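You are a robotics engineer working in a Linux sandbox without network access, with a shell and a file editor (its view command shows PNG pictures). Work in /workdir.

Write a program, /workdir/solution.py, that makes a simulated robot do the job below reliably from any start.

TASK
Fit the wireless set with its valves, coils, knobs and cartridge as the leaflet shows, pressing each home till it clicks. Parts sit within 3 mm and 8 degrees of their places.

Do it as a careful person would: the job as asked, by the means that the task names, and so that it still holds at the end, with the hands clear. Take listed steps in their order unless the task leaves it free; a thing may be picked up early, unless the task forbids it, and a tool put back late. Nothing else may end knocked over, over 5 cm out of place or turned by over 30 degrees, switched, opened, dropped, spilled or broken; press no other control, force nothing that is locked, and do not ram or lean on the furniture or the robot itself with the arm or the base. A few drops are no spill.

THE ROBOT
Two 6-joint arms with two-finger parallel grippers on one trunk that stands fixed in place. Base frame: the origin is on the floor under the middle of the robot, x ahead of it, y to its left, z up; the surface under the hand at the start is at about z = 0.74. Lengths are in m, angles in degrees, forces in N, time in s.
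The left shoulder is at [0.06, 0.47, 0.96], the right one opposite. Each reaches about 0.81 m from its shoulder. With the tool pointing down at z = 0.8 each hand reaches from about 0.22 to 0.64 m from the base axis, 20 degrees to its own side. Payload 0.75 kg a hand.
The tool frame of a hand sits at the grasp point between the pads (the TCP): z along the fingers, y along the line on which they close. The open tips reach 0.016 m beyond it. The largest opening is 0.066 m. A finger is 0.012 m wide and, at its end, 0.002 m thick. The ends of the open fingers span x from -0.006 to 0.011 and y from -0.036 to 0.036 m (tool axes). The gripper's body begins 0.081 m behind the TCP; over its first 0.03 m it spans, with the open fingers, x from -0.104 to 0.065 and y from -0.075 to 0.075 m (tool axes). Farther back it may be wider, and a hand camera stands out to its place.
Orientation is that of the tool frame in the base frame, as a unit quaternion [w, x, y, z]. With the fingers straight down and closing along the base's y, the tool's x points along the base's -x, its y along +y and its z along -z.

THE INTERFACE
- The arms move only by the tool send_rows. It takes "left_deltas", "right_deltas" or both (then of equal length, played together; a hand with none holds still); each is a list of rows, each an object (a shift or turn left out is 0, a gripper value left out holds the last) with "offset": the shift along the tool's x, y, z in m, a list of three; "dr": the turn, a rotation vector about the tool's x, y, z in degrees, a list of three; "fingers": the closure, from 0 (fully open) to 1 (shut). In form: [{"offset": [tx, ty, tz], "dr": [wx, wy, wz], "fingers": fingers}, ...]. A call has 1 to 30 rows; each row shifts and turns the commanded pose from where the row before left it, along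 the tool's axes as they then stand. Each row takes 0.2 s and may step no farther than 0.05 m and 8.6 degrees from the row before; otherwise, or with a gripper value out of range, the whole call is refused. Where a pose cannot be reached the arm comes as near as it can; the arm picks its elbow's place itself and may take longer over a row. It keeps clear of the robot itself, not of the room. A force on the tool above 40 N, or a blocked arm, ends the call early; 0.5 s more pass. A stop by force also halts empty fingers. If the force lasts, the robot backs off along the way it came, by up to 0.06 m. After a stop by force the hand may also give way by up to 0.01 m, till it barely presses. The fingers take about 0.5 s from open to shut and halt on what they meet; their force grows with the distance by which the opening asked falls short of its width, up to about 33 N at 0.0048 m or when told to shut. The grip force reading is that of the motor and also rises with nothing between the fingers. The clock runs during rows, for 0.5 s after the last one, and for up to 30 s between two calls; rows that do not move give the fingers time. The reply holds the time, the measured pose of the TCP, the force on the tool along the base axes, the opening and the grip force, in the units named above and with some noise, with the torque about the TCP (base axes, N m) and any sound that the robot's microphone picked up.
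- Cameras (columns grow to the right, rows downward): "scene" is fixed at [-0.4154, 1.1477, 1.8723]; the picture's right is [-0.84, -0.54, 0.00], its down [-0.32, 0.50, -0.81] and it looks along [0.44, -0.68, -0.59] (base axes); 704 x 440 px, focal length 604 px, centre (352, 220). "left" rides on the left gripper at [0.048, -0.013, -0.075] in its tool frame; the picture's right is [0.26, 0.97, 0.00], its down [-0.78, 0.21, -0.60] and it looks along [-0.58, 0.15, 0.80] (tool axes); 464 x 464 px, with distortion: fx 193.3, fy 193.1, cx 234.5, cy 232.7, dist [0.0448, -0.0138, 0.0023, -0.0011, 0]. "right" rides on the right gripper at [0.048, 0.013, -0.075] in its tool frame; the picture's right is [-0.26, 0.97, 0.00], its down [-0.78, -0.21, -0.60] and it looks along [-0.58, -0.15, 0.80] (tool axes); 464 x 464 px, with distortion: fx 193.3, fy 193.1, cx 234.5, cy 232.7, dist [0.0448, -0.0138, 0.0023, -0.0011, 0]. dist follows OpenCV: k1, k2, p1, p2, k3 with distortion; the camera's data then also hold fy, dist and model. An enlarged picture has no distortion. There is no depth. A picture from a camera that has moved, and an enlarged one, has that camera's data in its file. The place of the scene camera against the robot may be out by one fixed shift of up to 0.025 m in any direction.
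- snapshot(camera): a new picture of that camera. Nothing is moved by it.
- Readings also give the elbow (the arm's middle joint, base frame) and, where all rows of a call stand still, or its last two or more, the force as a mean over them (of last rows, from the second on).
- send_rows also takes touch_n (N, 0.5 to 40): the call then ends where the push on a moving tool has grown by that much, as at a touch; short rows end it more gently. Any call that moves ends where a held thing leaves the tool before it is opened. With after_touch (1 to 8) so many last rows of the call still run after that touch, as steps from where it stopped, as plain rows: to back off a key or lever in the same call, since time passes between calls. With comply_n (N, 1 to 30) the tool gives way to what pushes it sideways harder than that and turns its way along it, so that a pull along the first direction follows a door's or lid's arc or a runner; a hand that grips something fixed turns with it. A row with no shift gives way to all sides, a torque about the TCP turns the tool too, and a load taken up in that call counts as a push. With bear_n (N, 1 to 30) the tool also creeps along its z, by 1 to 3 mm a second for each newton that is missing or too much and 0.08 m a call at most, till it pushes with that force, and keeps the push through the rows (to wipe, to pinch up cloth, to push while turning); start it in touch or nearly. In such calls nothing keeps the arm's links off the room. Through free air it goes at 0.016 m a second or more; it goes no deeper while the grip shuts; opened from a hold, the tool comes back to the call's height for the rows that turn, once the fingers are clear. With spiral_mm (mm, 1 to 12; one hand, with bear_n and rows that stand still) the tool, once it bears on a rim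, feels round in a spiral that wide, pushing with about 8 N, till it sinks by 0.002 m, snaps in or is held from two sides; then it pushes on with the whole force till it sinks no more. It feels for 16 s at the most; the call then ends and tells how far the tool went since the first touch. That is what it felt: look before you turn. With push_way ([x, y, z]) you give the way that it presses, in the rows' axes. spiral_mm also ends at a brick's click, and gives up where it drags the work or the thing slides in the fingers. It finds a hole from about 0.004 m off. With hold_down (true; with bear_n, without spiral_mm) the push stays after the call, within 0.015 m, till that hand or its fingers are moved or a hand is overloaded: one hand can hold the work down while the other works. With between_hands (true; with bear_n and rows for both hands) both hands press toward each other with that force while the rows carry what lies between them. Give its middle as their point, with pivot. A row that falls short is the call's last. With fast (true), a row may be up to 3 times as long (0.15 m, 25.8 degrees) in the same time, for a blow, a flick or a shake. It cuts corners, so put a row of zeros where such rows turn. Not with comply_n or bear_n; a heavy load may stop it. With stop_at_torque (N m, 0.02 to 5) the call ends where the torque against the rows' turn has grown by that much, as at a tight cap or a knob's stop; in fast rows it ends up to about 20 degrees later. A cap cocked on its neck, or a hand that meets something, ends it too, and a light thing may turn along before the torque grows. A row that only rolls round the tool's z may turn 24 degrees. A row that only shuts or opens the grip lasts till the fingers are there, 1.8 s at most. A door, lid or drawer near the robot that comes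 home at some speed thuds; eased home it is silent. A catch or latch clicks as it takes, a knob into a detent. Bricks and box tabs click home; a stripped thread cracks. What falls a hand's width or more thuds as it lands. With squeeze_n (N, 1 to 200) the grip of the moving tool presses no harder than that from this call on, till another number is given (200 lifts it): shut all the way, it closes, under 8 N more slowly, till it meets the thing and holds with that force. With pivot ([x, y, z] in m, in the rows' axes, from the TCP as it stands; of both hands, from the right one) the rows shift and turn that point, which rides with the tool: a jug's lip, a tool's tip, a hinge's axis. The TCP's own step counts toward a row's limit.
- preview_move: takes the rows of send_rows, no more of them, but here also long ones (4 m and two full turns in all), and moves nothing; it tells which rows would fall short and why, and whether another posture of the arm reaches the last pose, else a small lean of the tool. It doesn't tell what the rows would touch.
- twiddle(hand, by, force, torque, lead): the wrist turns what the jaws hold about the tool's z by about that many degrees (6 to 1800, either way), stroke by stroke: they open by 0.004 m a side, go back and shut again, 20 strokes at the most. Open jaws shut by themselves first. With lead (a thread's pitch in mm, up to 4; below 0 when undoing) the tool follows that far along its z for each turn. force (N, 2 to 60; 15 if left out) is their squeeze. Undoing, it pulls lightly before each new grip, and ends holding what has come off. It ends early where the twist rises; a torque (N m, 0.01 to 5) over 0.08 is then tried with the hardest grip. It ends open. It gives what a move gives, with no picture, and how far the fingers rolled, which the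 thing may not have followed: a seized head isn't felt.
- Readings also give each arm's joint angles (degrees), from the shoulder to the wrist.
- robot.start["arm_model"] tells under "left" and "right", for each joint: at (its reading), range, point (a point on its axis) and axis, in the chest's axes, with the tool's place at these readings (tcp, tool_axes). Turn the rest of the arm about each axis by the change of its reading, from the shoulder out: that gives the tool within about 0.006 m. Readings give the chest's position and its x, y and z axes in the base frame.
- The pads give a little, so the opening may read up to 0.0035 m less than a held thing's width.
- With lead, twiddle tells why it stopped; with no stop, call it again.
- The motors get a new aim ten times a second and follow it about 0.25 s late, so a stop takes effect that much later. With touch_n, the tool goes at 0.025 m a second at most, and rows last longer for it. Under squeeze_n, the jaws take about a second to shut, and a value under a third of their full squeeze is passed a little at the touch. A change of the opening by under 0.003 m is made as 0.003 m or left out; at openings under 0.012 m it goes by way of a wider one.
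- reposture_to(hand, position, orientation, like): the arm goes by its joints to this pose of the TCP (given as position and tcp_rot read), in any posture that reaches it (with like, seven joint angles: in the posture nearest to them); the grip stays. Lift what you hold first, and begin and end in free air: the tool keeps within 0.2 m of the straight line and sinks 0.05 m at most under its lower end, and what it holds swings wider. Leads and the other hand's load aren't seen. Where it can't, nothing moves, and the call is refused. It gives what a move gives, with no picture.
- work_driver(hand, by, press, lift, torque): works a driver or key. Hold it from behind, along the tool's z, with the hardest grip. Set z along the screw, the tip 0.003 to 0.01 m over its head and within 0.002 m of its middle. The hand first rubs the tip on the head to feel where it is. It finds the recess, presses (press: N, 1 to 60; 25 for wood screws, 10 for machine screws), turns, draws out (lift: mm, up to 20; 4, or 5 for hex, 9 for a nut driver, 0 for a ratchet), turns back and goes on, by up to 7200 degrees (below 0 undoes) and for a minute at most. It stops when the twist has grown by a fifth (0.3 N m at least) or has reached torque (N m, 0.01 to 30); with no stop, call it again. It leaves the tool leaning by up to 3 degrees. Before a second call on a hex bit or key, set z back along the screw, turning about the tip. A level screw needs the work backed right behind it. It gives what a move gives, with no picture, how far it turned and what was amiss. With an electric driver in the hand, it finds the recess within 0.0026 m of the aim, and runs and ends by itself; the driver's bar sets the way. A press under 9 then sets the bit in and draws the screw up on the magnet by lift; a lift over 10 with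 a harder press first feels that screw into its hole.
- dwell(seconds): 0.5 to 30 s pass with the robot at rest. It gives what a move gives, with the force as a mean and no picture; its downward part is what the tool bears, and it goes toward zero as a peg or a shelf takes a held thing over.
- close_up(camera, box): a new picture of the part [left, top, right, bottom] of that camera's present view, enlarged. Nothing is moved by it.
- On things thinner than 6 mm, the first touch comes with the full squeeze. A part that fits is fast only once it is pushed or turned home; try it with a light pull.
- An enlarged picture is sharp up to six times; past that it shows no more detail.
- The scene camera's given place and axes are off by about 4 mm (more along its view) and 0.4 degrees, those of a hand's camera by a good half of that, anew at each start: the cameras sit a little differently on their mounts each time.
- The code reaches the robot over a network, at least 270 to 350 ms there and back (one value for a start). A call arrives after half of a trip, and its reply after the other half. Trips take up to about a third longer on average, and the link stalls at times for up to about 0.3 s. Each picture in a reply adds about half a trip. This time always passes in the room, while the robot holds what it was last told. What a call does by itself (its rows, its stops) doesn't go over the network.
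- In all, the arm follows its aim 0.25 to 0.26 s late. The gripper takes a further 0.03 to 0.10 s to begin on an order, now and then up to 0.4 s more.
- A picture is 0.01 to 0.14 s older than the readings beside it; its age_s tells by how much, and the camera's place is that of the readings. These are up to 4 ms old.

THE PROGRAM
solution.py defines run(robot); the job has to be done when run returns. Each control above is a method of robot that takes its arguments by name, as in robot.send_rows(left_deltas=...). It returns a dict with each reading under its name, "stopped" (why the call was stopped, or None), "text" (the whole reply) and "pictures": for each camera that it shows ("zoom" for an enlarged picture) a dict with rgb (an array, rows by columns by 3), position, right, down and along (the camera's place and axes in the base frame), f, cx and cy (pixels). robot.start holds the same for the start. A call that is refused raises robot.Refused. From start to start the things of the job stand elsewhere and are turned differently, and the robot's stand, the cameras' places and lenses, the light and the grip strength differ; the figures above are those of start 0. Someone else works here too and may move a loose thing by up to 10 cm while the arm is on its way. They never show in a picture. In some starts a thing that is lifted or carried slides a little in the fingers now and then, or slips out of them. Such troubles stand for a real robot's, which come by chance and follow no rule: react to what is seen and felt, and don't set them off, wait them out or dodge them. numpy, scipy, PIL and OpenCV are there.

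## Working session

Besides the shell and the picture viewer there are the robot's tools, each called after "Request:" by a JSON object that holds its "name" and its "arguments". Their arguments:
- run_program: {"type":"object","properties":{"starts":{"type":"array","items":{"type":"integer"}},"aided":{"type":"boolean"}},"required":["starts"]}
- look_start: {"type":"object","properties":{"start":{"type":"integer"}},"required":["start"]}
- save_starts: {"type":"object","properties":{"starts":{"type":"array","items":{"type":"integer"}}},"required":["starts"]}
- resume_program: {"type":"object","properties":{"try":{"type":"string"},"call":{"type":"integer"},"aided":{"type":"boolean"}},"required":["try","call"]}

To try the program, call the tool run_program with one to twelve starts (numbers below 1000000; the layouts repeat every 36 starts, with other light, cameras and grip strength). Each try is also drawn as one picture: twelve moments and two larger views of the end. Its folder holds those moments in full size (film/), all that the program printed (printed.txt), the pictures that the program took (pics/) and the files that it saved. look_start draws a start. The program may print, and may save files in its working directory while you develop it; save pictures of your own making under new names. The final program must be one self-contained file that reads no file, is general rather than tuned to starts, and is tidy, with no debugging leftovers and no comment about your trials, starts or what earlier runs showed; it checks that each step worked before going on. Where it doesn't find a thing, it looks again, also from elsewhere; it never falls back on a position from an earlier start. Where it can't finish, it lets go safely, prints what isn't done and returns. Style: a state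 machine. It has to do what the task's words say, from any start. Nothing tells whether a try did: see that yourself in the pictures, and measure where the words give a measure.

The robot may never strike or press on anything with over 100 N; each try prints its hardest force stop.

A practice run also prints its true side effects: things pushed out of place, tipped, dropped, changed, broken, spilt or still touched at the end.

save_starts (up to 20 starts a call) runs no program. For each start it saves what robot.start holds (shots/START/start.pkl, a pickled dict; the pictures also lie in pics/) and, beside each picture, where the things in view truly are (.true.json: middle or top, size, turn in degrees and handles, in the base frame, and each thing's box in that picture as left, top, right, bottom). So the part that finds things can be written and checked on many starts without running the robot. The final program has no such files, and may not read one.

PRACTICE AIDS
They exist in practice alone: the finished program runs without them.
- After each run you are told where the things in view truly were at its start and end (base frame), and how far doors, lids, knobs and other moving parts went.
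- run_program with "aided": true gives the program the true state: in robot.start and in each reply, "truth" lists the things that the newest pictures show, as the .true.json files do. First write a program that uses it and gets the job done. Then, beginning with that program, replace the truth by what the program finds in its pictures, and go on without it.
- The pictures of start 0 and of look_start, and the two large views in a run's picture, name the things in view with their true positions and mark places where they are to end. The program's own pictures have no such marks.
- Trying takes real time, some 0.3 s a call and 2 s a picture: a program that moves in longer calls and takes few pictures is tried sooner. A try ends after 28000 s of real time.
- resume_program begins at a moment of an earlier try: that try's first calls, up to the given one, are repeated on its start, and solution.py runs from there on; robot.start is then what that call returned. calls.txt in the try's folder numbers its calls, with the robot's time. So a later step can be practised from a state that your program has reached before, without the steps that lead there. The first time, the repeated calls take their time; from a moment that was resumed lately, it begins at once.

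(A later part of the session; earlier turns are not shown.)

Request:
{"name": "run_program", "arguments": {"starts": [77,78,79,80,82,83,84,106]}}

```text
start 77: the program ran to its end; ended at 1457 s after 959 calls; force stops 0; side effects: none; picture: runs/055_start77/film.png
truly, at the start (base frame, m): wireless set middle [0.416, -0.092, 0.782], turned 176.0 degrees; radio valve middle [0.292, -0.288, 0.758], turned 115.0 degrees; radio valve middle [0.414, -0.381, 0.758], turned -27.0 degrees; radio valve middle [0.405, -0.527, 0.757], turned -166.0 degrees; red coil middle [0.378, 0.34, 0.749], turned -97.0 degrees; green coil middle [0.509, 0.244, 0.749], turned -3.0 degrees; tuning knob middle [0.325, 0.196, 0.751], turned -54.0 degrees; tuning knob middle [0.567, 0.138, 0.751], turned 108.0 degrees; yellow cartridge middle [0.554, -0.381, 0.746], turned -115.0 degrees; coil block middle [0.427, 0.194, 0.752], turned -88.0 degrees; cartridge rest middle [0.374, -0.345, 0.746], turned -93.0 degrees; valve block middle [0.473, -0.419, 0.752], turned -88.0 degrees
truly, at the end (base frame, m): wireless set middle [0.416, -0.092, 0.782], turned 176.0 degrees; radio valve middle [0.358, -0.138, 0.857], turned 176.0 degrees; radio valve middle [0.283, -0.133, 0.857], turned -94.0 degrees; radio valve middle [0.433, -0.144, 0.857], turned 86.0 degrees; red coil middle [0.565, -0.148, 0.847], turned 177.0 degrees; green coil middle [0.516, -0.145, 0.847], turned 176.0 degrees; tuning knob middle [0.315, -0.04, 0.821], turned -79.0 degrees; tuning knob middle [0.524, -0.055, 0.821], turned 45.0 degrees; yellow cartridge middle [0.419, -0.048, 0.816], turned -4.0 degrees; cartridge rest middle [0.374, -0.345, 0.746], turned -93.0 degrees; coil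 block middle [0.427, 0.194, 0.752], turned -88.0 degrees; valve block middle [0.473, -0.419, 0.752], turned -88.0 degrees

start 78: the program ran to its end; ended at 1261 s after 885 calls; force stops 0; side effects: none; picture: runs/055_start78/film.png
truly, at the start (base frame, m): wireless set middle [0.414, 0.049, 0.782], turned 1.0 degrees; radio valve middle [0.401, -0.279, 0.758], turned -67.0 degrees; radio valve middle [0.314, -0.38, 0.757], turned -88.0 degrees; radio valve middle [0.607, -0.254, 0.758], turned -143.0 degrees; red coil middle [0.418, 0.383, 0.749], turned -170.0 degrees; green coil middle [0.628, 0.231, 0.749], turned 68.0 degrees; tuning knob middle [0.323, 0.226, 0.751], turned -103.0 degrees; tuning knob middle [0.653, 0.307, 0.751], turned 163.0 degrees; yellow cartridge middle [0.485, -0.185, 0.746], turned -93.0 degrees; cartridge rest middle [0.381, -0.346, 0.746], turned -90.0 degrees; valve block middle [0.518, -0.342, 0.752], turned -99.0 degrees; coil block middle [0.563, 0.279, 0.752], turned -92.0 degrees; leaflet middle [0.76, -0.061, 0.873], turned -89.0 degrees
truly, at the end (base frame, m): wireless set middle [0.414, 0.048, 0.782], turned 1.0 degrees; radio valve middle [0.393, 0.098, 0.857], turned -89.0 degrees; radio valve middle [0.543, 0.101, 0.857], turned -179.0 degrees; radio valve middle [0.468, 0.1, 0.857], turned -89.0 degrees; red coil middle [0.261, 0.091, 0.847], turned -180.0 degrees; green coil middle [0.31, 0.092, 0.847], turned -179.0 degrees; tuning knob middle [0.309, 0.002, 0.821], turned -109.0 degrees; tuning knob middle [0.519, 0.005, 0.821], turned 142.0 degrees; yellow cartridge middle [0.414, 0.003, 0.816], turned 1.0 degrees; cartridge rest middle [0.381, -0.346, 0.746], turned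 -90.0 degrees

start 79: the program ran to its end; ended at 1156 s after 813 calls; force stops 0; side effects: none; picture: runs/055_start79/film.png
truly, at the start (base frame, m): wireless set middle [0.4, -0.059, 0.782], turned -94.0 degrees; radio valve middle [0.605, -0.289, 0.758], turned -64.0 degrees; radio valve middle [0.311, -0.338, 0.757], turned 129.0 degrees; radio valve middle [0.579, -0.412, 0.758], turned 30.0 degrees; red coil middle [0.587, 0.397, 0.749], turned 89.0 degrees; green coil middle [0.575, 0.227, 0.749], turned 72.0 degrees; tuning knob middle [0.278, 0.196, 0.751], turned -150.0 degrees; tuning knob middle [0.388, 0.278, 0.751], turned 1.0 degrees; yellow cartridge middle [0.385, -0.469, 0.746], turned -175.0 degrees; cartridge rest middle [0.385, -0.346, 0.746], turned -93.0 degrees; valve block middle [0.526, -0.418, 0.752], turned -81.0 degrees; coil block middle [0.517, 0.299, 0.752], turned -96.0 degrees; leaflet middle [0.759, -0.046, 0.873], turned -90.0 degrees
truly, at the end (base frame, m): wireless set middle [0.4, -0.059, 0.782], turned -94.0 degrees; radio valve middle [0.452, -0.043, 0.857], turned 176.0 degrees; radio valve middle [0.442, -0.192, 0.857], turned -94.0 degrees; radio valve middle [0.446, -0.119, 0.858], turned 86.0 degrees; red coil middle [0.456, 0.089, 0.847], turned 85.0 degrees; green coil middle [0.453, 0.04, 0.847], turned 85.0 degrees; tuning knob middle [0.363, 0.049, 0.821], turned 136.0 degrees; tuning knob middle [0.348, -0.161, 0.821], turned -79.0 degrees; yellow cartridge middle [0.355, -0.056, 0.816], turned -94.0 degrees; cartridge rest middle [0.385, -0.346, 0.746], turned -93.0 degrees

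start 80: the program ran to its end; ended at 1119 s after 782 calls; force stops 0; side effects: none; picture: runs/055_start80/film.png
truly, at the start (base frame, m): wireless set middle [0.44, -0.046, 0.782], turned -90.0 degrees; radio valve middle [0.412, -0.513, 0.758], turned -128.0 degrees; radio valve middle [0.282, -0.211, 0.758], turned 41.0 degrees; radio valve middle [0.385, -0.437, 0.758], turned 102.0 degrees; red coil middle [0.365, 0.394, 0.749], turned 173.0 degrees; green coil middle [0.597, 0.008, 0.749], turned 15.0 degrees; tuning knob middle [0.388, 0.212, 0.751], turned 81.0 degrees; tuning knob middle [0.393, 0.304, 0.751], turned -5.0 degrees; yellow cartridge middle [0.586, -0.298, 0.746], turned -178.0 degrees; cartridge rest middle [0.38, -0.346, 0.746], turned -90.0 degrees; coil block middle [0.495, 0.264, 0.752], turned -90.0 degrees; valve block middle [0.485, -0.373, 0.752], turned -93.0 degrees
truly, at the end (base frame, m): wireless set middle [0.439, -0.046, 0.782], turned -90.0 degrees; radio valve middle [0.49, -0.1, 0.857], turned -180.0 degrees; radio valve middle [0.489, -0.026, 0.857], turned -90.0 degrees; radio valve middle [0.49, -0.176, 0.857], turned -90.0 degrees; red coil middle [0.484, 0.106, 0.847], turned 91.0 degrees; green coil middle [0.484, 0.057, 0.847], turned 90.0 degrees; tuning knob middle [0.394, 0.059, 0.821], turned 0.0 degrees; tuning knob middle [0.395, -0.151, 0.821], turned -80.0 degrees; yellow cartridge middle [0.394, -0.047, 0.816], turned -90.0 degrees; cartridge rest middle [0.38, -0.346, 0.746], turned -90.0 degrees; valve block middle [0.485, -0.373, 0.752], turned -93.0 degrees; coil block middle [0.495, 0.264, 0.752], turned -90.0 degrees

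start 82: the program ran to its end; ended at 1389 s after 924 calls; force stops 0; side effects: none; picture: runs/055_start82/film.png
truly, at the start (base frame, m): wireless set middle [0.39, -0.096, 0.782], turned -90.0 degrees; radio valve middle [0.365, -0.532, 0.758], turned -164.0 degrees; radio valve middle [0.493, -0.368, 0.758], turned -118.0 degrees; radio valve middle [0.255, -0.326, 0.758], turned -11.0 degrees; red coil middle [0.499, 0.196, 0.749], turned -155.0 degrees; green coil middle [0.239, 0.011, 0.749], turned 59.0 degrees; tuning knob middle [0.55, -0.071, 0.751], turned -174.0 degrees; tuning knob middle [0.282, 0.206, 0.751], turned -160.0 degrees; yellow cartridge middle [0.348, -0.462, 0.746], turned 45.0 degrees; cartridge rest middle [0.33, -0.396, 0.746], turned -90.0 degrees; valve block middle [0.429, -0.429, 0.752], turned -80.0 degrees; coil block middle [0.415, 0.246, 0.752], turned -88.0 degrees
truly, at the end (base frame, m): wireless set middle [0.39, -0.096, 0.782], turned -90.0 degrees; radio valve middle [0.44, -0.226, 0.857], turned 90.0 degrees; radio valve middle [0.44, -0.151, 0.857], turned 180.0 degrees; radio valve middle [0.44, -0.076, 0.857], turned -90.0 degrees; red coil middle [0.435, 0.056, 0.847], turned 90.0 degrees; green coil middle [0.435, 0.007, 0.847], turned -92.0 degrees; tuning knob middle [0.345, -0.201, 0.821], turned 110.0 degrees; tuning knob middle [0.345, 0.009, 0.821], turned 120.0 degrees; yellow cartridge middle [0.345, -0.097, 0.816], turned -90.0 degrees; cartridge rest middle [0.33, -0.396, 0.746], turned -90.0 degrees; coil block middle [0.415, 0.246, 0.752], turned -88.0 degrees; valve block middle [0.429, -0.429, 0.752], turned -80.0 degrees

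start 83: the program ran to its end; ended at 1004 s after 694 calls; force stops 0; side effects: none; picture: runs/055_start83/film.png
truly, at the start (base frame, m): wireless set middle [0.548, -0.103, 0.782], turned -90.0 degrees; radio valve middle [0.505, -0.572, 0.758], turned 175.0 degrees; radio valve middle [0.67, -0.324, 0.758], turned 0.0 degrees; radio valve middle [0.421, -0.329, 0.758], turned 58.0 degrees; red coil middle [0.537, 0.338, 0.749], turned -45.0 degrees; green coil middle [0.689, 0.113, 0.749], turned 170.0 degrees; tuning knob middle [0.503, 0.242, 0.751], turned -78.0 degrees; tuning knob middle [0.348, 0.106, 0.751], turned 86.0 degrees; yellow cartridge middle [0.414, -0.489, 0.746], turned -116.0 degrees; cartridge rest middle [0.48, -0.396, 0.746], turned -90.0 degrees; coil block middle [0.595, 0.214, 0.752], turned -90.0 degrees; valve block middle [0.597, -0.438, 0.752], turned -90.0 degrees
truly, at the end (base frame, m): wireless set middle [0.548, -0.103, 0.782], turned -90.0 degrees; radio valve middle [0.597, -0.158, 0.857], turned 180.0 degrees; radio valve middle [0.597, -0.233, 0.857], turned 180.0 degrees; radio valve middle [0.598, -0.083, 0.857], turned 180.0 degrees; red coil middle [0.593, 0.049, 0.847], turned 89.0 degrees; green coil middle [0.593, 0.0, 0.847], turned 89.0 degrees; tuning knob middle [0.503, 0.002, 0.821], turned -180.0 degrees; tuning knob middle [0.502, -0.208, 0.821], turned -10.0 degrees; yellow cartridge middle [0.503, -0.104, 0.816], turned -90.0 degrees; cartridge rest middle [0.48, -0.396, 0.746], turned -90.0 degrees

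start 84: the program ran to its end; ended at 1334 s after 882 calls; force stops 0; side effects: none; picture: runs/055_start84/film.png
truly, at the start (base frame, m): wireless set middle [0.48, -0.095, 0.782], turned -87.0 degrees; radio valve middle [0.342, -0.444, 0.758], turned 91.0 degrees; radio valve middle [0.328, -0.322, 0.758], turned 133.0 degrees; radio valve middle [0.607, -0.486, 0.763], turned -24.0 degrees; red coil middle [0.56, 0.119, 0.774], turned 93.0 degrees; green coil middle [0.437, 0.335, 0.749], turned 15.0 degrees; tuning knob middle [0.337, 0.26, 0.751], turned -169.0 degrees; tuning knob middle [0.449, 0.188, 0.751], turned -47.0 degrees; yellow cartridge middle [0.7, -0.362, 0.746], turned 75.0 degrees; cartridge rest middle [0.43, -0.396, 0.746], turned -90.0 degrees; valve block middle [0.525, -0.438, 0.752], turned -85.0 degrees
truly, at the end (base frame, m): wireless set middle [0.48, -0.095, 0.782], turned -87.0 degrees; radio valve middle [0.533, -0.148, 0.857], turned -87.0 degrees; radio valve middle [0.529, -0.073, 0.857], turned -177.0 degrees; radio valve middle [0.536, -0.223, 0.857], turned -87.0 degrees; red coil middle [0.518, 0.059, 0.847], turned 92.0 degrees; green coil middle [0.52, 0.01, 0.847], turned 92.0 degrees; tuning knob middle [0.44, -0.202, 0.821], turned 149.0 degrees; tuning knob middle [0.43, 0.007, 0.821], turned -63.0 degrees; yellow cartridge middle [0.435, -0.098, 0.816], turned 93.0 degrees; cartridge rest middle [0.43, -0.396, 0.746], turned -90.0 degrees

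start 106: the program ran to its end; ended at 1892 s after 1203 calls; force stops 0; side effects: none; picture: runs/055_start106/film.png
truly, at the start (base frame, m): wireless set middle [0.472, 0.004, 0.782], turned -18.0 degrees; radio valve middle [0.526, -0.443, 0.764], turned -87.0 degrees; radio valve middle [0.642, -0.439, 0.758], turned -25.0 degrees; radio valve middle [0.427, -0.272, 0.757], turned -80.0 degrees; red coil middle [0.265, 0.293, 0.749], turned 12.0 degrees; green coil middle [0.306, 0.367, 0.749], turned -107.0 degrees; tuning knob middle [0.332, 0.271, 0.751], turned 66.0 degrees; tuning knob middle [0.51, 0.395, 0.751], turned 61.0 degrees; yellow cartridge middle [0.319, -0.367, 0.746], turned -124.0 degrees; coil block middle [0.545, 0.264, 0.752], turned -90.0 degrees; cartridge rest middle [0.43, -0.346, 0.746], turned -90.0 degrees; valve block middle [0.529, -0.296, 0.752], turned -85.0 degrees
truly, at the end (base frame, m): wireless set middle [0.472, 0.004, 0.782], turned -18.0 degrees; radio valve middle [0.611, 0.01, 0.857], turned -108.0 degrees; radio valve middle [0.54, 0.034, 0.857], turned -108.0 degrees; radio valve middle [0.468, 0.056, 0.858], turned 162.0 degrees; red coil middle [0.342, 0.094, 0.847], turned 161.0 degrees; green coil middle [0.389, 0.079, 0.847], turned 161.0 degrees; tuning knob middle [0.359, -0.006, 0.821], turned 82.0 degrees; tuning knob middle [0.558, -0.072, 0.821], turned 117.0 degrees; yellow cartridge middle [0.458, -0.039, 0.816], turned -18.0 degrees; cartridge rest middle [0.43, -0.346, 0.746], turned -90.0 degrees
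```

```bash
cd /workdir; ./sm.py 055 | cut -c1-420
```

```text
055_start77  Creppp(z2.6 m0.75 no)P(z2.9 m0.74 no) Kleep* Klep* >Rl_ >Rr_ Rreeepp* >Gl_ >Gr_ Grep* >Vr_ Vreepp* Vreeppp* Vrepp* I(z3.1 m0.53) cpu175 | 
055_start78  Cre* Kl Klep* Klep* >Gl_ Glepp* Rleppp* >Vr_ >Vr_ Vrepppeppepp* Vreeppeppp* Vrepp* I cpu155 | 
055_start79  Cre* Kl Klepp* Klepp* >Gl_ Gleeep* Rlep* ~Vr~S >Vr_ Vreep*(z0.7 m0.33) Vreep* Vrep×5* I(z1.4 m0.36)(z4.4 m0.46) cpu151 | 
055_start80  Cre*(z3.7 m0.73) Kl Kl Klep* Kleppp* ~Gl~S >Gl_ Gleep* Rlepp* Vreepp* Vreepp* Vrepp* I cpu132 | 
055_start82  Crep×5(z5. m0.74 no)P(z4.9 m0.69 no)(z3.3 m0.75) Kreppp* Klepp* >Gl !left arm was stopped:  7 (left hand): held thing left tool; commanded !S >Gr_ >Rl_ Rlep* Greep* >Vr_ >Vr !valve has moved! >Vr >Vrep* Vreeep* Vreep* I(z3.4 m0.51) cpu203 | 
055_start83  Creep*(z3.1 m0.79) Krepp* Klep* Glep* Rleep* >Vr_ Vrep* Vreep* Vrep* I cpu114 | 
055_start84  Creep* >Kl_ Klepp* Krepp* Glep*S Rleep* >Vr_ Vreep* Vreeppeppeepppepp* Vrepp* I(z3.1 m0.54) cpu167 | 
055_start106  Cre* Kl Klep* Klep* Glepp* Rlep* Vreepepep×6(z6.2 m0.50 no)P(z6.1 m0.59 no)(z5.1 m0.56 no)P(z5.1 m0.58 no)(z4.8 m0.60 no)P(z4.2 m0.58 no)(z4.2 m0.64) Vreepp*S×34 Vrepp* I cpu363 | 
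```

```bash
cd /workdir && ls && cat build.sh && wc -l src/*.py
```

```text
armcal.py
ba.py
build.sh
cal3.pkl
clipcal.py
cls.py
coilcal.py
devlib.py
ed.py
fix2.py
fix3.py
fixtest.py
known.py
lay.py
leantest.py
lint.py
mem.py
mont.py
mv.py
oddtest.py
ortho.py
p1.py
p2.py
partcal.py
partcal2.py
pics
plantest.py
rect.py
runs
setcal.py
setcal2.py
setcal3.py
setcal4.py
shots
show.py
sm.py
solution.py
src
start0
straytest.py
surv.py
sysid.py
t.py
t1.py
t10.py
t2.py
t3.py
t4.py
t5.py
t6.py
t7.py
t8.py
t9.py
tr.sh
v
#!/bin/bash
# build.sh [final]
cd /workdir
if [ "$1" = final ]; then cat src/[a-h]_*.py | grep -vE '^\s*(say\(|overlay\(|\[overlay\(|fit and overlay\()' > ${2:-solution.py}
else cat src/[a-h]_*.py src/zdev.py > solution.py; fi
python3 -c "import ast;ast.parse(open('${2:-solution.py}').read())"
   144 src/a_geom.py
   310 src/b_shapes.py
   304 src/c_models.py
   283 src/d_arm.py
    54 src/dev0.py
    20 src/dev1.py
    17 src/e1.py
    30 src/e10.py
    10 src/e11.py
    21 src/e12.py
    19 src/e13.py
    23 src/e14.py
    37 src/e2.py
    10 src/e3.py
    27 src/e4.py
    16 src/e5.py
    28 src/e6.py
    11 src/e7.py
    14 src/e8.py
    18 src/e9.py
   117 src/e_find.py
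   292 src/e_scene.py
   337 src/f_plan.py
   468 src/g_job.py
    27 src/kin.py
    25 src/x1.py
    25 src/x2.py
    21 src/x3.py
    16 src/x4.py
     8 src/x5.py
    34 src/x6.py
    63 src/zdev.py
  2829 total
```

```bash
cd /workdir && cat src/g_job.py
```

```text
# ---------------------------------------------------------------- the job

# Tool poses of the left arm for the first look round: x, y and z in m, lean and heading in degrees.
LOOKOUTS = [(0.32, 0.08, 1.04, 0, 0), (0.47, 0.12, 1.06, 20, -25), (0.48, 0.33, 1.04, 8, 0), (0.33, 0.33, 1.03, 0, 0)]
SEARCH_POINTS = box((0.3, 0.48, 0.66), (0, -0.2, 0.2, -0.4, 0.4, -0.58), (TABLE_Z,))
SET_SIGHTINGS, SEARCH_ROUNDS, MOST_SETBACKS, ENTRY_TRIES = 4, 3, 50, 12


class Job:
    """The state machine: each state is a method that returns the next one."""

    def __init__(self, robot):
        self.arms = [Arm(robot, "left"), Arm(robot, "right")]
        self.scene = Scene(self.arms)
        self.move = self.held = None
        self.unseen, self.postponed = list(self.lookouts(self.arms)), []
        self.angles = [(arm, variant) for arm in self.arms[::-1] for variant in (1, 2, 3, 0, 1.5, 2.5)]
        self.leads, self.inspected, self.searches, self.setbacks = [], set(), 0, 0

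    def run(self):
        state = self.plan
        while state:
            try:
                say('STATE', state.__name__, 't=%.0f' % self.arm.time)
                state = state()
            except Trouble as trouble:
                say('TROUBLE', trouble)
                self.arm.mishaps.append(self.arm.tool)
                self.setbacks += 1
                if self.setbacks < MOST_SETBACKS:
                    state = self.recover
                else:
                    print(f"Giving up: {trouble}.")
                    state = self.finish if self.setbacks < MOST_SETBACKS + 3 else None
        for seat in self.scene.seats:
            if not seat.home:
                print(f"Not done: a {seat.kind.name} is not pressed home.")

    # ---- states

    def survey(self):
        """Look over the table from the next lookout; one whose arm has not seen the set yet is kept for later."""
        arm, goal = self.unseen.pop(0)
        self.travel(arm, goal)
        self.scene.observe(arm)
        if not self.scene.calibration.count(arm):
            self.postponed.append((arm, goal))
        say('bounds', self.scene.bounds / MM, *['\n   %s %s %.2f' % (t.kind.name, t.middle / MM, t.merit) for t in self.scene.things if not self.unseen])
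        return self.plan

    def calibrate(self):
        """Let a camera see the set from one more side, if it has not seen it often enough."""
        (arm, variant), calibration = self.angles.pop(0), self.scene.calibration
        if not self.angles:
            self.unseen = self.postponed.copy()
        panel = apply(calibration.T, PANEL_Z * MM * UP)
        if calibration.count(arm) < SET_SIGHTINGS and self.face(panel, variant, [arm]):
            self.scene.sight_set(arm.look())
        return self.plan

    def plan(self):
        """Choose the next move of the leaflet's first unfinished step."""
        scene = self.scene
        for point in self.arms[0].pops + self.arms[1].pops:
            min(scene.seats, key=lambda seat: norm(scene.place_of(seat)[:2, 3] - point)).clicked = False
        self.arms[0].pops, self.arms[1].pops = [], []
        if self.setbacks >= MOST_SETBACKS:
            raise Trouble("too many setbacks")
        if self.unseen:
            return self.survey
        if not scene.calibration.places:
            return self.search
        if self.angles:
            return self.calibrate
        self.leads = [(kind, point) for kind, point in self.leads if scene.lacks(kind)]
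        seats = scene.next_seats()
        if not seats:
            return self.inspect
        if any(seat.thing for seat in seats):
            return self.push_home
        things = [thing for kind in {seat.kind for seat in seats} for thing in scene.loose(kind)]
        if self.leads or not things:
            return self.search
        self.move = Planner(scene, self.arms, things, seats).next_move()
        say('MOVE', self.move.thing.kind.name, self.move.arm.side, '%.1f' % self.move.cost, self.move.thing.middle / MM, 'drag %s' % (self.move.way / MM) if isinstance(self.move, Drag) else 'transfer' if self.move.spot is not None else '')
        if np.isinf(self.move.cost):
            self.lose(self.move.thing)
            raise Trouble(f"no way to fit the {self.move.thing.kind.name}")
        return self.drag if isinstance(self.move, Drag) else self.approach

    def search(self):
        """Look for what is missing: first where it was last, then all over the table, each round from another side."""
        lap, index = divmod(self.searches, len(SEARCH_POINTS))
        if lap >= SEARCH_ROUNDS:
            print("Giving up: a part cannot be found.")
            return self.finish
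        self.searches += not self.leads
        point = self.leads.pop()[1] if self.leads else SEARCH_POINTS[index]
        if self.face(point, lap + len(self.leads)):
            self.scene.observe(self.arm, [kind for kind in PARTS if self.scene.lacks(kind)])
        return self.plan

    def approach(self):
        """Hover over the part, make sure that it is still there, and settle on the grip."""
        move, scene = self.move, self.scene
        grip = move.thing.T @ move.grip
        self.travel(move.arm, moved(grip, HOVER * way_up(grip)))
        self.arm.grip(move.opening)
        scene.observe(self.arm)
        if not (move.thing in scene.things and scene.confirm(self.arm, move.thing)):
            self.lose(move.thing)
            return self.plan
        self.move = Planner(scene, self.arms, [move.thing], [move.seat]).next_move(move)
        if np.isinf(self.move.cost):
            raise Trouble(f"no way to take the {move.thing.kind.name}")
        step = to_step(inverse(grip) @ move.thing.T @ self.move.grip)
        near = self.move.arm is move.arm and norm(step[:3]) < 25 * MM and norm(step[3:]) < 25 * DEG
        say('   grip', self.move.arm.side, '%.1f' % self.move.cost, 'opening %.0f' % (self.move.opening / MM), 'tilt %.0f' % (np.arccos(-(move.thing.T @ self.move.grip)[2, 2]) / DEG), near)
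        self.setbacks += 0 if near else 0.5
        return self.grasp if near or self.setbacks > MOST_SETBACKS else self.approach

    def drag(self):
        """Draw a part out of a tight or far place with the fingertips."""
        arm, move, thing, scene = self.move.arm, self.move, self.move.thing, self.scene
        self.travel(arm, moved(move.touch, thing.middle + HOVER * UP))
        arm.grip(OPEN / 2)
        before = thing.middle
        if not scene.confirm(arm, thing):
            self.lose(thing)
        if thing not in scene.things or norm(thing.middle - before) > 15 * MM:
            return self.plan
        arm.grip(0)
        arm.drags.append(thing.middle)
        for height in (25, 12, 5, 0):
            arm.steer(FINGERTIPS, apply(move.touch, FINGERTIPS) + thing.middle + height * MM * UP, free=height > 4)
        say('   on handle', arm.miss / MM, arm.force)
        arm.draw(FINGERTIPS, drag_path(arm, arm.tool, move.way), thing.kind.handle[2])
        say('   drawn', arm.force)
        arm.rise(HOVER)
        thing.fix(lambda: np.eye(4), moved(thing.T, 0.7 * move.way))
        self.lose(thing)
        return self.plan

    def grasp(self):
        """Take the part, lift it and see how it sits in the fingers."""
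        arm, move, thing = self.arm, self.move, self.move.thing
        arm.grip(move.opening)
        grip = thing.T @ move.grip
        arm.straight(moved(grip, 24 * MM * way_up(grip)))
        before = thing.middle
        if not self.scene.confirm(arm, thing) or norm(thing.middle - before) > 12 * MM:
            raise Trouble(f"the {thing.kind.name} has moved")
        grip = thing.T @ move.grip
        for height in (15 * MM, 8 * MM, 3 * MM, 0):
            arm.steer(np.zeros(3), grip[:3, 3] + height * way_up(grip), free=height > 5 * MM)
        say('at grip', mm(inverse(grip) @ arm.tool), arm.force)
        arm.grip(0)
        say('width %.1f %.1f' % (arm.width / MM, move.width / MM))
        if abs(arm.width + 1 * MM - move.width) > 4.5 * MM:
            arm.grip(move.opening)
            raise Trouble(f"the fingers missed the {thing.kind.name}")
        thing.fix(lambda: arm.tool, thing.T)
        self.held, self.searches, arm.clicked = thing, 0, False
        arm.straight(moved(arm.tool, HOVER * way_up(grip)))
        self.check_hold()
        return self.carry if move.spot is None else self.lay_down

    def carry(self):
        """Bring the part over its seat, turned in the way that suits the arm best."""
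        thing, scene = self.held, self.scene
        self.move.radio = None
        place = scene.place_of(self.move.seat)
        goals = place @ thing.kind.symmetry @ inverse(thing.local)
        costs = seat_costs(scene.room(without=thing), self.arm, goals, self.move.width, place)
        say('   seat cost %.1f' % costs.min())
        slant = np.arccos(inverse(thing.local)[thing.kind.axis, 2])
        if not np.isfinite(costs.min()) or not thing.kind.slants[0] < slant < thing.kind.slants[1]:
            return self.lay_down
        self.travel(self.arm, moved(goals[costs.argmin()], HOVER * UP))
        self.check_hold()
        return self.enter

    def enter(self):
        """Set the part onto the mouth of its seat; if it rests on the rim, lift it and aim anew."""
        arm, move, thing, kind = self.arm, self.move, self.held, self.held.kind
        move.tries += 1
        if move.tries > ENTRY_TRIES:
            arm.mishaps.append(arm.tool)
            return self.lay_down
        place = self.sight_seat()
        if move.tries == 1 or norm(to_step(inverse(place) @ thing.T)[3:]) > 2 * DEG:
            arm.straight(moved(place @ inverse(thing.local), (kind.travel + 16 * MM) * UP))
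            place = self.sight_seat()
        slant = arm.slant()
        for heights in ((12, 8), (5, 2, -1)):
            tip = apply(thing.local, kind.tip)
            mouth = apply(place, kind.tip) + kind.travel * UP + move.bias - move.drift
            for height in heights:
                arm.steer(tip, mouth + height * MM * (UP + slant), free=height > 0)
                say('   h', height, arm.miss / MM, arm.force)
            if height < 0:
                arm.press(tip, 4)
            place = self.sight_seat()
        off = apply(thing.T, kind.tip) - apply(place, kind.tip) - kind.travel * UP
        sight = apply(thing.T, kind.tip) - (arm.tool @ arm.mount)[:3, 3]
        on_rim, in_mouth = (sight * (off[2] + depth) / sight[2] for depth in (0, kind.mouth))
        say('   ENTRY', kind.name, move.tries, off / MM, 'aside', (off - on_rim)[:2] / MM, (off - in_mouth)[:2] / MM, 'bias', move.bias / MM)
        move.landing = (off, on_rim) if abs(off[2]) < 4 * MM else (move.bias, move.bias)
        sunk = off[2] - move.bias[2] < -1.5 * MM and norm(off[:2]) < 4 * MM
        if sunk or min(norm((off - error)[:2]) for error in (on_rim, in_mouth)) < kind.catch:
            return self.press
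        return self.lift_off

    def lift_off(self):
        """Take the part off the rim; the height at which it seemed to rest there tells how its depth is misjudged."""
        move = self.move
        move.entered = False
        off, on_rim = move.landing
        move.drift += 0.35 * np.clip(off - move.bias, -2 * MM, 2 * MM) * (1, 1, 0)
        move.bias += 0.6 * (on_rim - move.bias)
        sunk = move.radio[2, 3] + move.seat.local[2, 3] + self.held.kind.travel - self.held.T[2, 3]
        self.arm.ease_off(max(0, sunk) + 14 * MM)
        return self.enter

    def press(self):
        """Press the part on till it clicks, setting it upright whenever it has given way."""
        arm, move, thing, kind = self.arm, self.move, self.held, self.held.kind
        gripped, lowest, stalls = apply(thing.local, kind.middle), kind.travel + (move.landing[0] - move.bias)[2], 0
        aside = np.zeros(3)
        while stalls < 3:
            tip = apply(thing.local, kind.tip)
            keep = arm.bear_down(tip, 25 + 3 * (stalls > 0 and move.entered), 2 * MM, aside)
            place = self.sight_seat()
            height, lean = thing.T[2, 3] - place[2, 3] - move.bias[2], thing.T[:3, kind.axis] - place[:3, kind.axis]
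            stalls, lowest = (stalls + 1) * (height > lowest - 0.8 * MM), min(lowest, height)
            lever = arm.tool[2, 3] - apply(arm.tool, tip)[2]
            move.entered = height < 0.69 * kind.travel or kind is CARTRIDGE
            say('   PRESSED height %.1f tilt %.1f slid %.1f' % (height / MM, norm(lean) / DEG, norm(apply(thing.local, kind.middle) - gripped) / MM), arm.clicked)
            if arm.clicked:
                break
            if stalls and not move.entered or lever < 0.03 and norm(lean) > 6 * DEG:
                return self.lift_off
            if norm(apply(thing.local, kind.middle) - gripped) > 4 * MM and move.entered:
                break
            aside = -lean * lever * (lever > 0.03)
            if norm(aside) > 1.2 * MM:
                aside = -arm.steer(np.zeros(3), arm.tool[:3, 3] + aside, free=False)
        if arm.clicked and kind is VALVE:
            arm.settle(tip, 21, keep)
        arm.press(tip, 0)
        return self.let_go

    def let_go(self):
        """Leave the part standing in its seat, and see how it stands."""
        arm, move, seat, thing = self.arm, self.move, self.move.seat, self.held
        self.scene.put(thing, seat, inverse(move.radio @ seat.local) @ thing.T)
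        self.held, seat.clicked, seat.proud = None, arm.clicked, False
        arm.grip(move.width + 12 * MM)
        arm.straight(moved(arm.tool, HOVER * UP))
        self.check_seat(seat, move.radio)
        return self.plan

    def push_home(self):
        """Push a part that stands in its seat home with the fingertips."""
        scene = self.scene
        seat = next(seat for seat in scene.next_seats() if seat.thing)
        arm, goal = push_pose(scene, self.arms, seat)
        self.travel(arm, moved(goal, 35 * MM * UP))
        arm.grip(seat.kind.push_width)
        arm.straight(moved(goal, 18 * MM * UP))
        seat.pushes += 1
        thing, kind, radio = seat.thing, seat.kind, self.check_seat(seat)
        if seat.home:
            arm.straight(moved(goal, 35 * MM * UP))
            return self.plan
        top, seated_top = apply(radio @ thing.local, kind.top), apply(radio @ seat.local, kind.top)
        for height in (12, 7, 3, 0):
            arm.steer(FINGERTIPS, top + height * MM * UP, free=height > 4)
        arm.clicked = False
        arm.bear_down(FINGERTIPS, 31, top[2] - seated_top[2] + 7 * MM, np.clip(seated_top - top, -4 * MM, 4 * MM))
        height = apply(arm.tool, FINGERTIPS)[2] - seated_top[2]
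        seat.clicked, seat.proud = seat.clicked or arm.clicked, False
        say('   PUSHED height %.1f' % (height / MM), arm.clicked)
        arm.ease_off(25 * MM)
        self.check_seat(seat, radio)
        if not seat.home and (height < -6 * MM or seat.pushes > 2):
            scene.vacate(seat)
            self.setbacks += 1
            if height < -6 * MM:
                self.lose(thing)
        return self.plan

    def lay_down(self):
        """Put the part on the table, where it can be taken better."""
        arm, thing, scene = self.arm, self.held, self.scene
        goal = lay_pose(scene, arm, thing, self.move)
        self.travel(arm, moved(goal, HOVER * way_up(goal)))
        self.check_hold()
        arm.straight(moved(goal, 18 * MM * way_up(goal)))
        for height in range(12, -12, -2):
            miss = arm.steer(np.zeros(3), goal[:3, 3] + height * MM * UP, free=height > 7)
            say('   lay', height, miss / MM, arm.force)
            if miss[2] > (2.5 if height < 7 else 6) * MM:
                break
        arm.grip(self.move.width + 16 * MM)
        self.held = None
        thing.fix(lambda: np.eye(4), thing.T)
        arm.straight(moved(arm.tool, HOVER * way_up(goal)))
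        self.setbacks += 0.5
        if not scene.confirm(arm, thing):
            self.lose(thing)
        return self.plan

    def inspect(self):
        """Look once more at every seat."""
        for seat in self.scene.seats:
            if seat not in self.inspected:
                self.inspected.add(seat)
                if self.face(self.scene.place_of(seat)[:3, 3], 0):
                    self.check_seat(seat)
        return self.plan if self.scene.next_seats() else self.finish

    def recover(self):
        """Get clear after a setback, and go on with what the hand still holds."""
        arm, move = self.arm, self.move
        if self.held and (move.entered or arm.clicked and move.radio is not None):
            return self.let_go
        if self.held:
            arm.grip(0)
        if self.held and arm.width < move.width - 7 * MM:
            self.lose(self.held)
            self.held = None
        if not self.held:
            arm.grip(min(arm.width + 12 * MM, OPEN))
        if arm.halted:
            arm.retreat()
        if self.scene.room(without=self.held).clearance(arm, arm.q[None], arm.width)[0] < 0.04:
            arm.rise(HOVER)
        if self.scene.doubted:
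            return self.relocate
        if not self.held:
            return self.plan
        move.setbacks += 1
        return self.carry if move.spot is None and move.setbacks < 3 else self.lay_down

    def relocate(self):
        """Look for the set from higher up."""
        self.scene.doubted = False
        for arm, goal in self.lookouts([self.arm] if self.held else self.arms):
            self.travel(arm, goal)
            if self.scene.sight_set(arm.look()):
                break
        return self.recover

    def finish(self):
        """Leave nothing in the hands and take them clear of the work."""
        if self.held and self.setbacks <= MOST_SETBACKS + 1:
            self.lay_down()
        for arm in self.arms:
            self.park(arm, inward=30 * DEG)
        return None

    # ---- what the states share

    @staticmethod
    def lookouts(arms):
        """Tool poses from which these arms' cameras overlook their side of the table."""
        for arm in arms:
            side = np.sign(arm.shoulder[1])
            for x, y, z, tilt, yaw in LOOKOUTS:
                y = side * y - (0.06 if y > 0.2 else 0.03) * (side < 0)
                yield arm, pose(leaning(tilt, turns(2, side * yaw)), (x, y, z))

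    def park(self, arm, inward=0.0):
        goal = PARKED - np.eye(6)[0] * inward * np.sign(arm.shoulder[1])
        if np.abs(arm.q - goal).max() > 10 * DEG:
            arm.glide(self.scene.room().route(arm, goal, arm.width))

    def travel(self, arm, goal):
        """Move one arm to a tool pose, with the other one out of the way."""
        if arm is not self.arm or not self.scene.things:
            self.arm = self.arms[arm is self.arms[0]]
            self.park(self.arm)
        self.arm, load = arm, np.zeros((0, 4))
        if self.held:
            load = np.c_[apply(self.held.local, self.held.kind.balls[:, :3]), self.held.kind.balls[:, 3]]
        arm.glide(self.scene.room(without=self.held).route(arm, arm.joints_for(goal), arm.width, load))
        say('   arrived', (arm.tool[:3, 3] - goal[:3, 3]) / MM)

    def face(self, point, variant, arms=()):
        """Point a camera at a place, if any of these arms can."""
        arm, goal = lookout(self.scene, arms or self.arms, point, variant)
        if arm:
            self.travel(arm, goal)
            arm.grip(OPEN)
        return arm is not None

    def lose(self, thing):
        """Forget where a part is, and note where to look for it first."""
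        self.setbacks += 0.5
        self.leads = [(thing.kind, thing.middle * (1, 1, 0) + TABLE_Z * UP)] * 3
        self.scene.things = [other for other in self.scene.things if other is not thing]

    def check_hold(self):
        """Measure how the part sits in the fingers."""
        arm, thing, kind = self.arm, self.held, self.held.kind
        if arm.width < self.move.width - 7 * MM:
            raise Trouble(f"the {kind.name} slipped out")
        view = arm.look(thing.middle, 1.2 * kind.size + 0.02)
        others, frame = self.scene.others(view, thing), pose(arm.tool[:3, :3], thing.middle)
        fit = match([view], kind, thing.T, (4, 2.5, 4, 3, 7, 3), others, frame, kind is KNOB)
        if merit(fit) < 0.62:
            slid = match([view], kind, thing.T, (9, 3, 9, 8, 20, 8), others, frame, kind is not VALVE)
            fit = match_anew(view, kind, max(fit, slid, key=merit), others)
        say('held', view.n, mm(inverse(frame) @ fit.T @ inverse(thing.T) @ frame), 'merit %.2f' % merit(fit))
        overlay('held', view, [(kind.shape, fit.T, others)])
        if merit(fit) > 0.3:
            thing.fix(thing.base, fit.T)

    def sight_seat(self):
        """The seat's pose as the camera shows it now, turned to suit the held part, which is measured too."""
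        arm, thing, seat, scene = self.arm, self.held, self.move.seat, self.scene
        kind = thing.kind
        if arm.width < self.move.width - 7 * MM:
            raise Trouble(f"the {kind.name} slipped out")
        views, radio = scene.sight_round(arm, apply(scene.place_of(seat), kind.tip) + 0.02 * UP, 0.1, self.move.radio)
        self.move.radio = radio
        others = scene.others(views[0], thing, radio)
        spread = np.r_[np.array([3, 2, 3]) * MM, np.array([3, 5, 3]) * DEG]
        fit = Fit(views, kind.shape, thing.T, spread, others, 2 * MM, pose(arm.tool[:3, :3], thing.middle))
        pins, in_sight = fit.support_of(kind.marks)
        aloft = thing.T[2, 3] > (radio @ seat.local)[2, 3] + kind.travel + 4 * MM
        if kind is VALVE and aloft and (pins < 0.3 or in_sight < 8):
            fit = match(views, kind, fit.T, (2, 2, 2, 2, 2, 2), others)
            say('   respun %.2f %d' % (pins, in_sight), mm(inverse(thing.T) @ fit.T), fit.support_of(kind.marks))
        if fit.support < 0.5:
            self.check_hold()
        else:
            thing.fix(thing.base, fit.T)
        [overlay('seat', v, [(kind.shape, thing.T, others), (RADIO.shape, radio, scene.others(v, RADIO))]) for v in views]
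        places = radio @ seat.local @ kind.symmetry
        place = places[np.argmax(likeness_of_turns(places, thing.T))]
        say('   off', views[1].n, mm(inverse(place) @ thing.T), 'sup %.2f' % fit.support, 'force', arm.force)
        return place

    def check_seat(self, seat, radio=None):
        """Measure how the part stands in its seat, and give the set's pose; one that stands proud is not home."""
        scene, thing, kind = self.scene, seat.thing, seat.kind
        views, radio = scene.sight_round(self.arm, thing.middle, 1.3 * kind.size + 0.02, radio)
        others, place = scene.others(views[0], thing, radio), radio @ seat.local
        fit = match_seated(views, kind, place, others)
        if merit(fit) < 0.5:
            askew = match(views[::-1], kind, radio @ thing.local, (1.5, 1.5, 4, 4, 4, 2), others, place)
            fit = max(fit, askew, key=merit)
        off = to_step(inverse(place) @ fit.T)
        say('   CHECK', kind.name, views[1].n, mm(inverse(place) @ fit.T), 'merit %.2f' % merit(fit), 'clicked', seat.clicked)
        overlay('check', views[1], [(kind.shape, fit.T, others), (RADIO.shape, radio, scene.others(views[1], RADIO))])
        if merit(fit) > 0.5 and norm(off[:2]) < 3 * MM:
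            scene.put(thing, seat, inverse(place) @ fit.T)
            seat.proud = off[2] > 9 * MM and merit(fit) > 0.65
        return radio


def run(robot):
    Job(robot).run()
```

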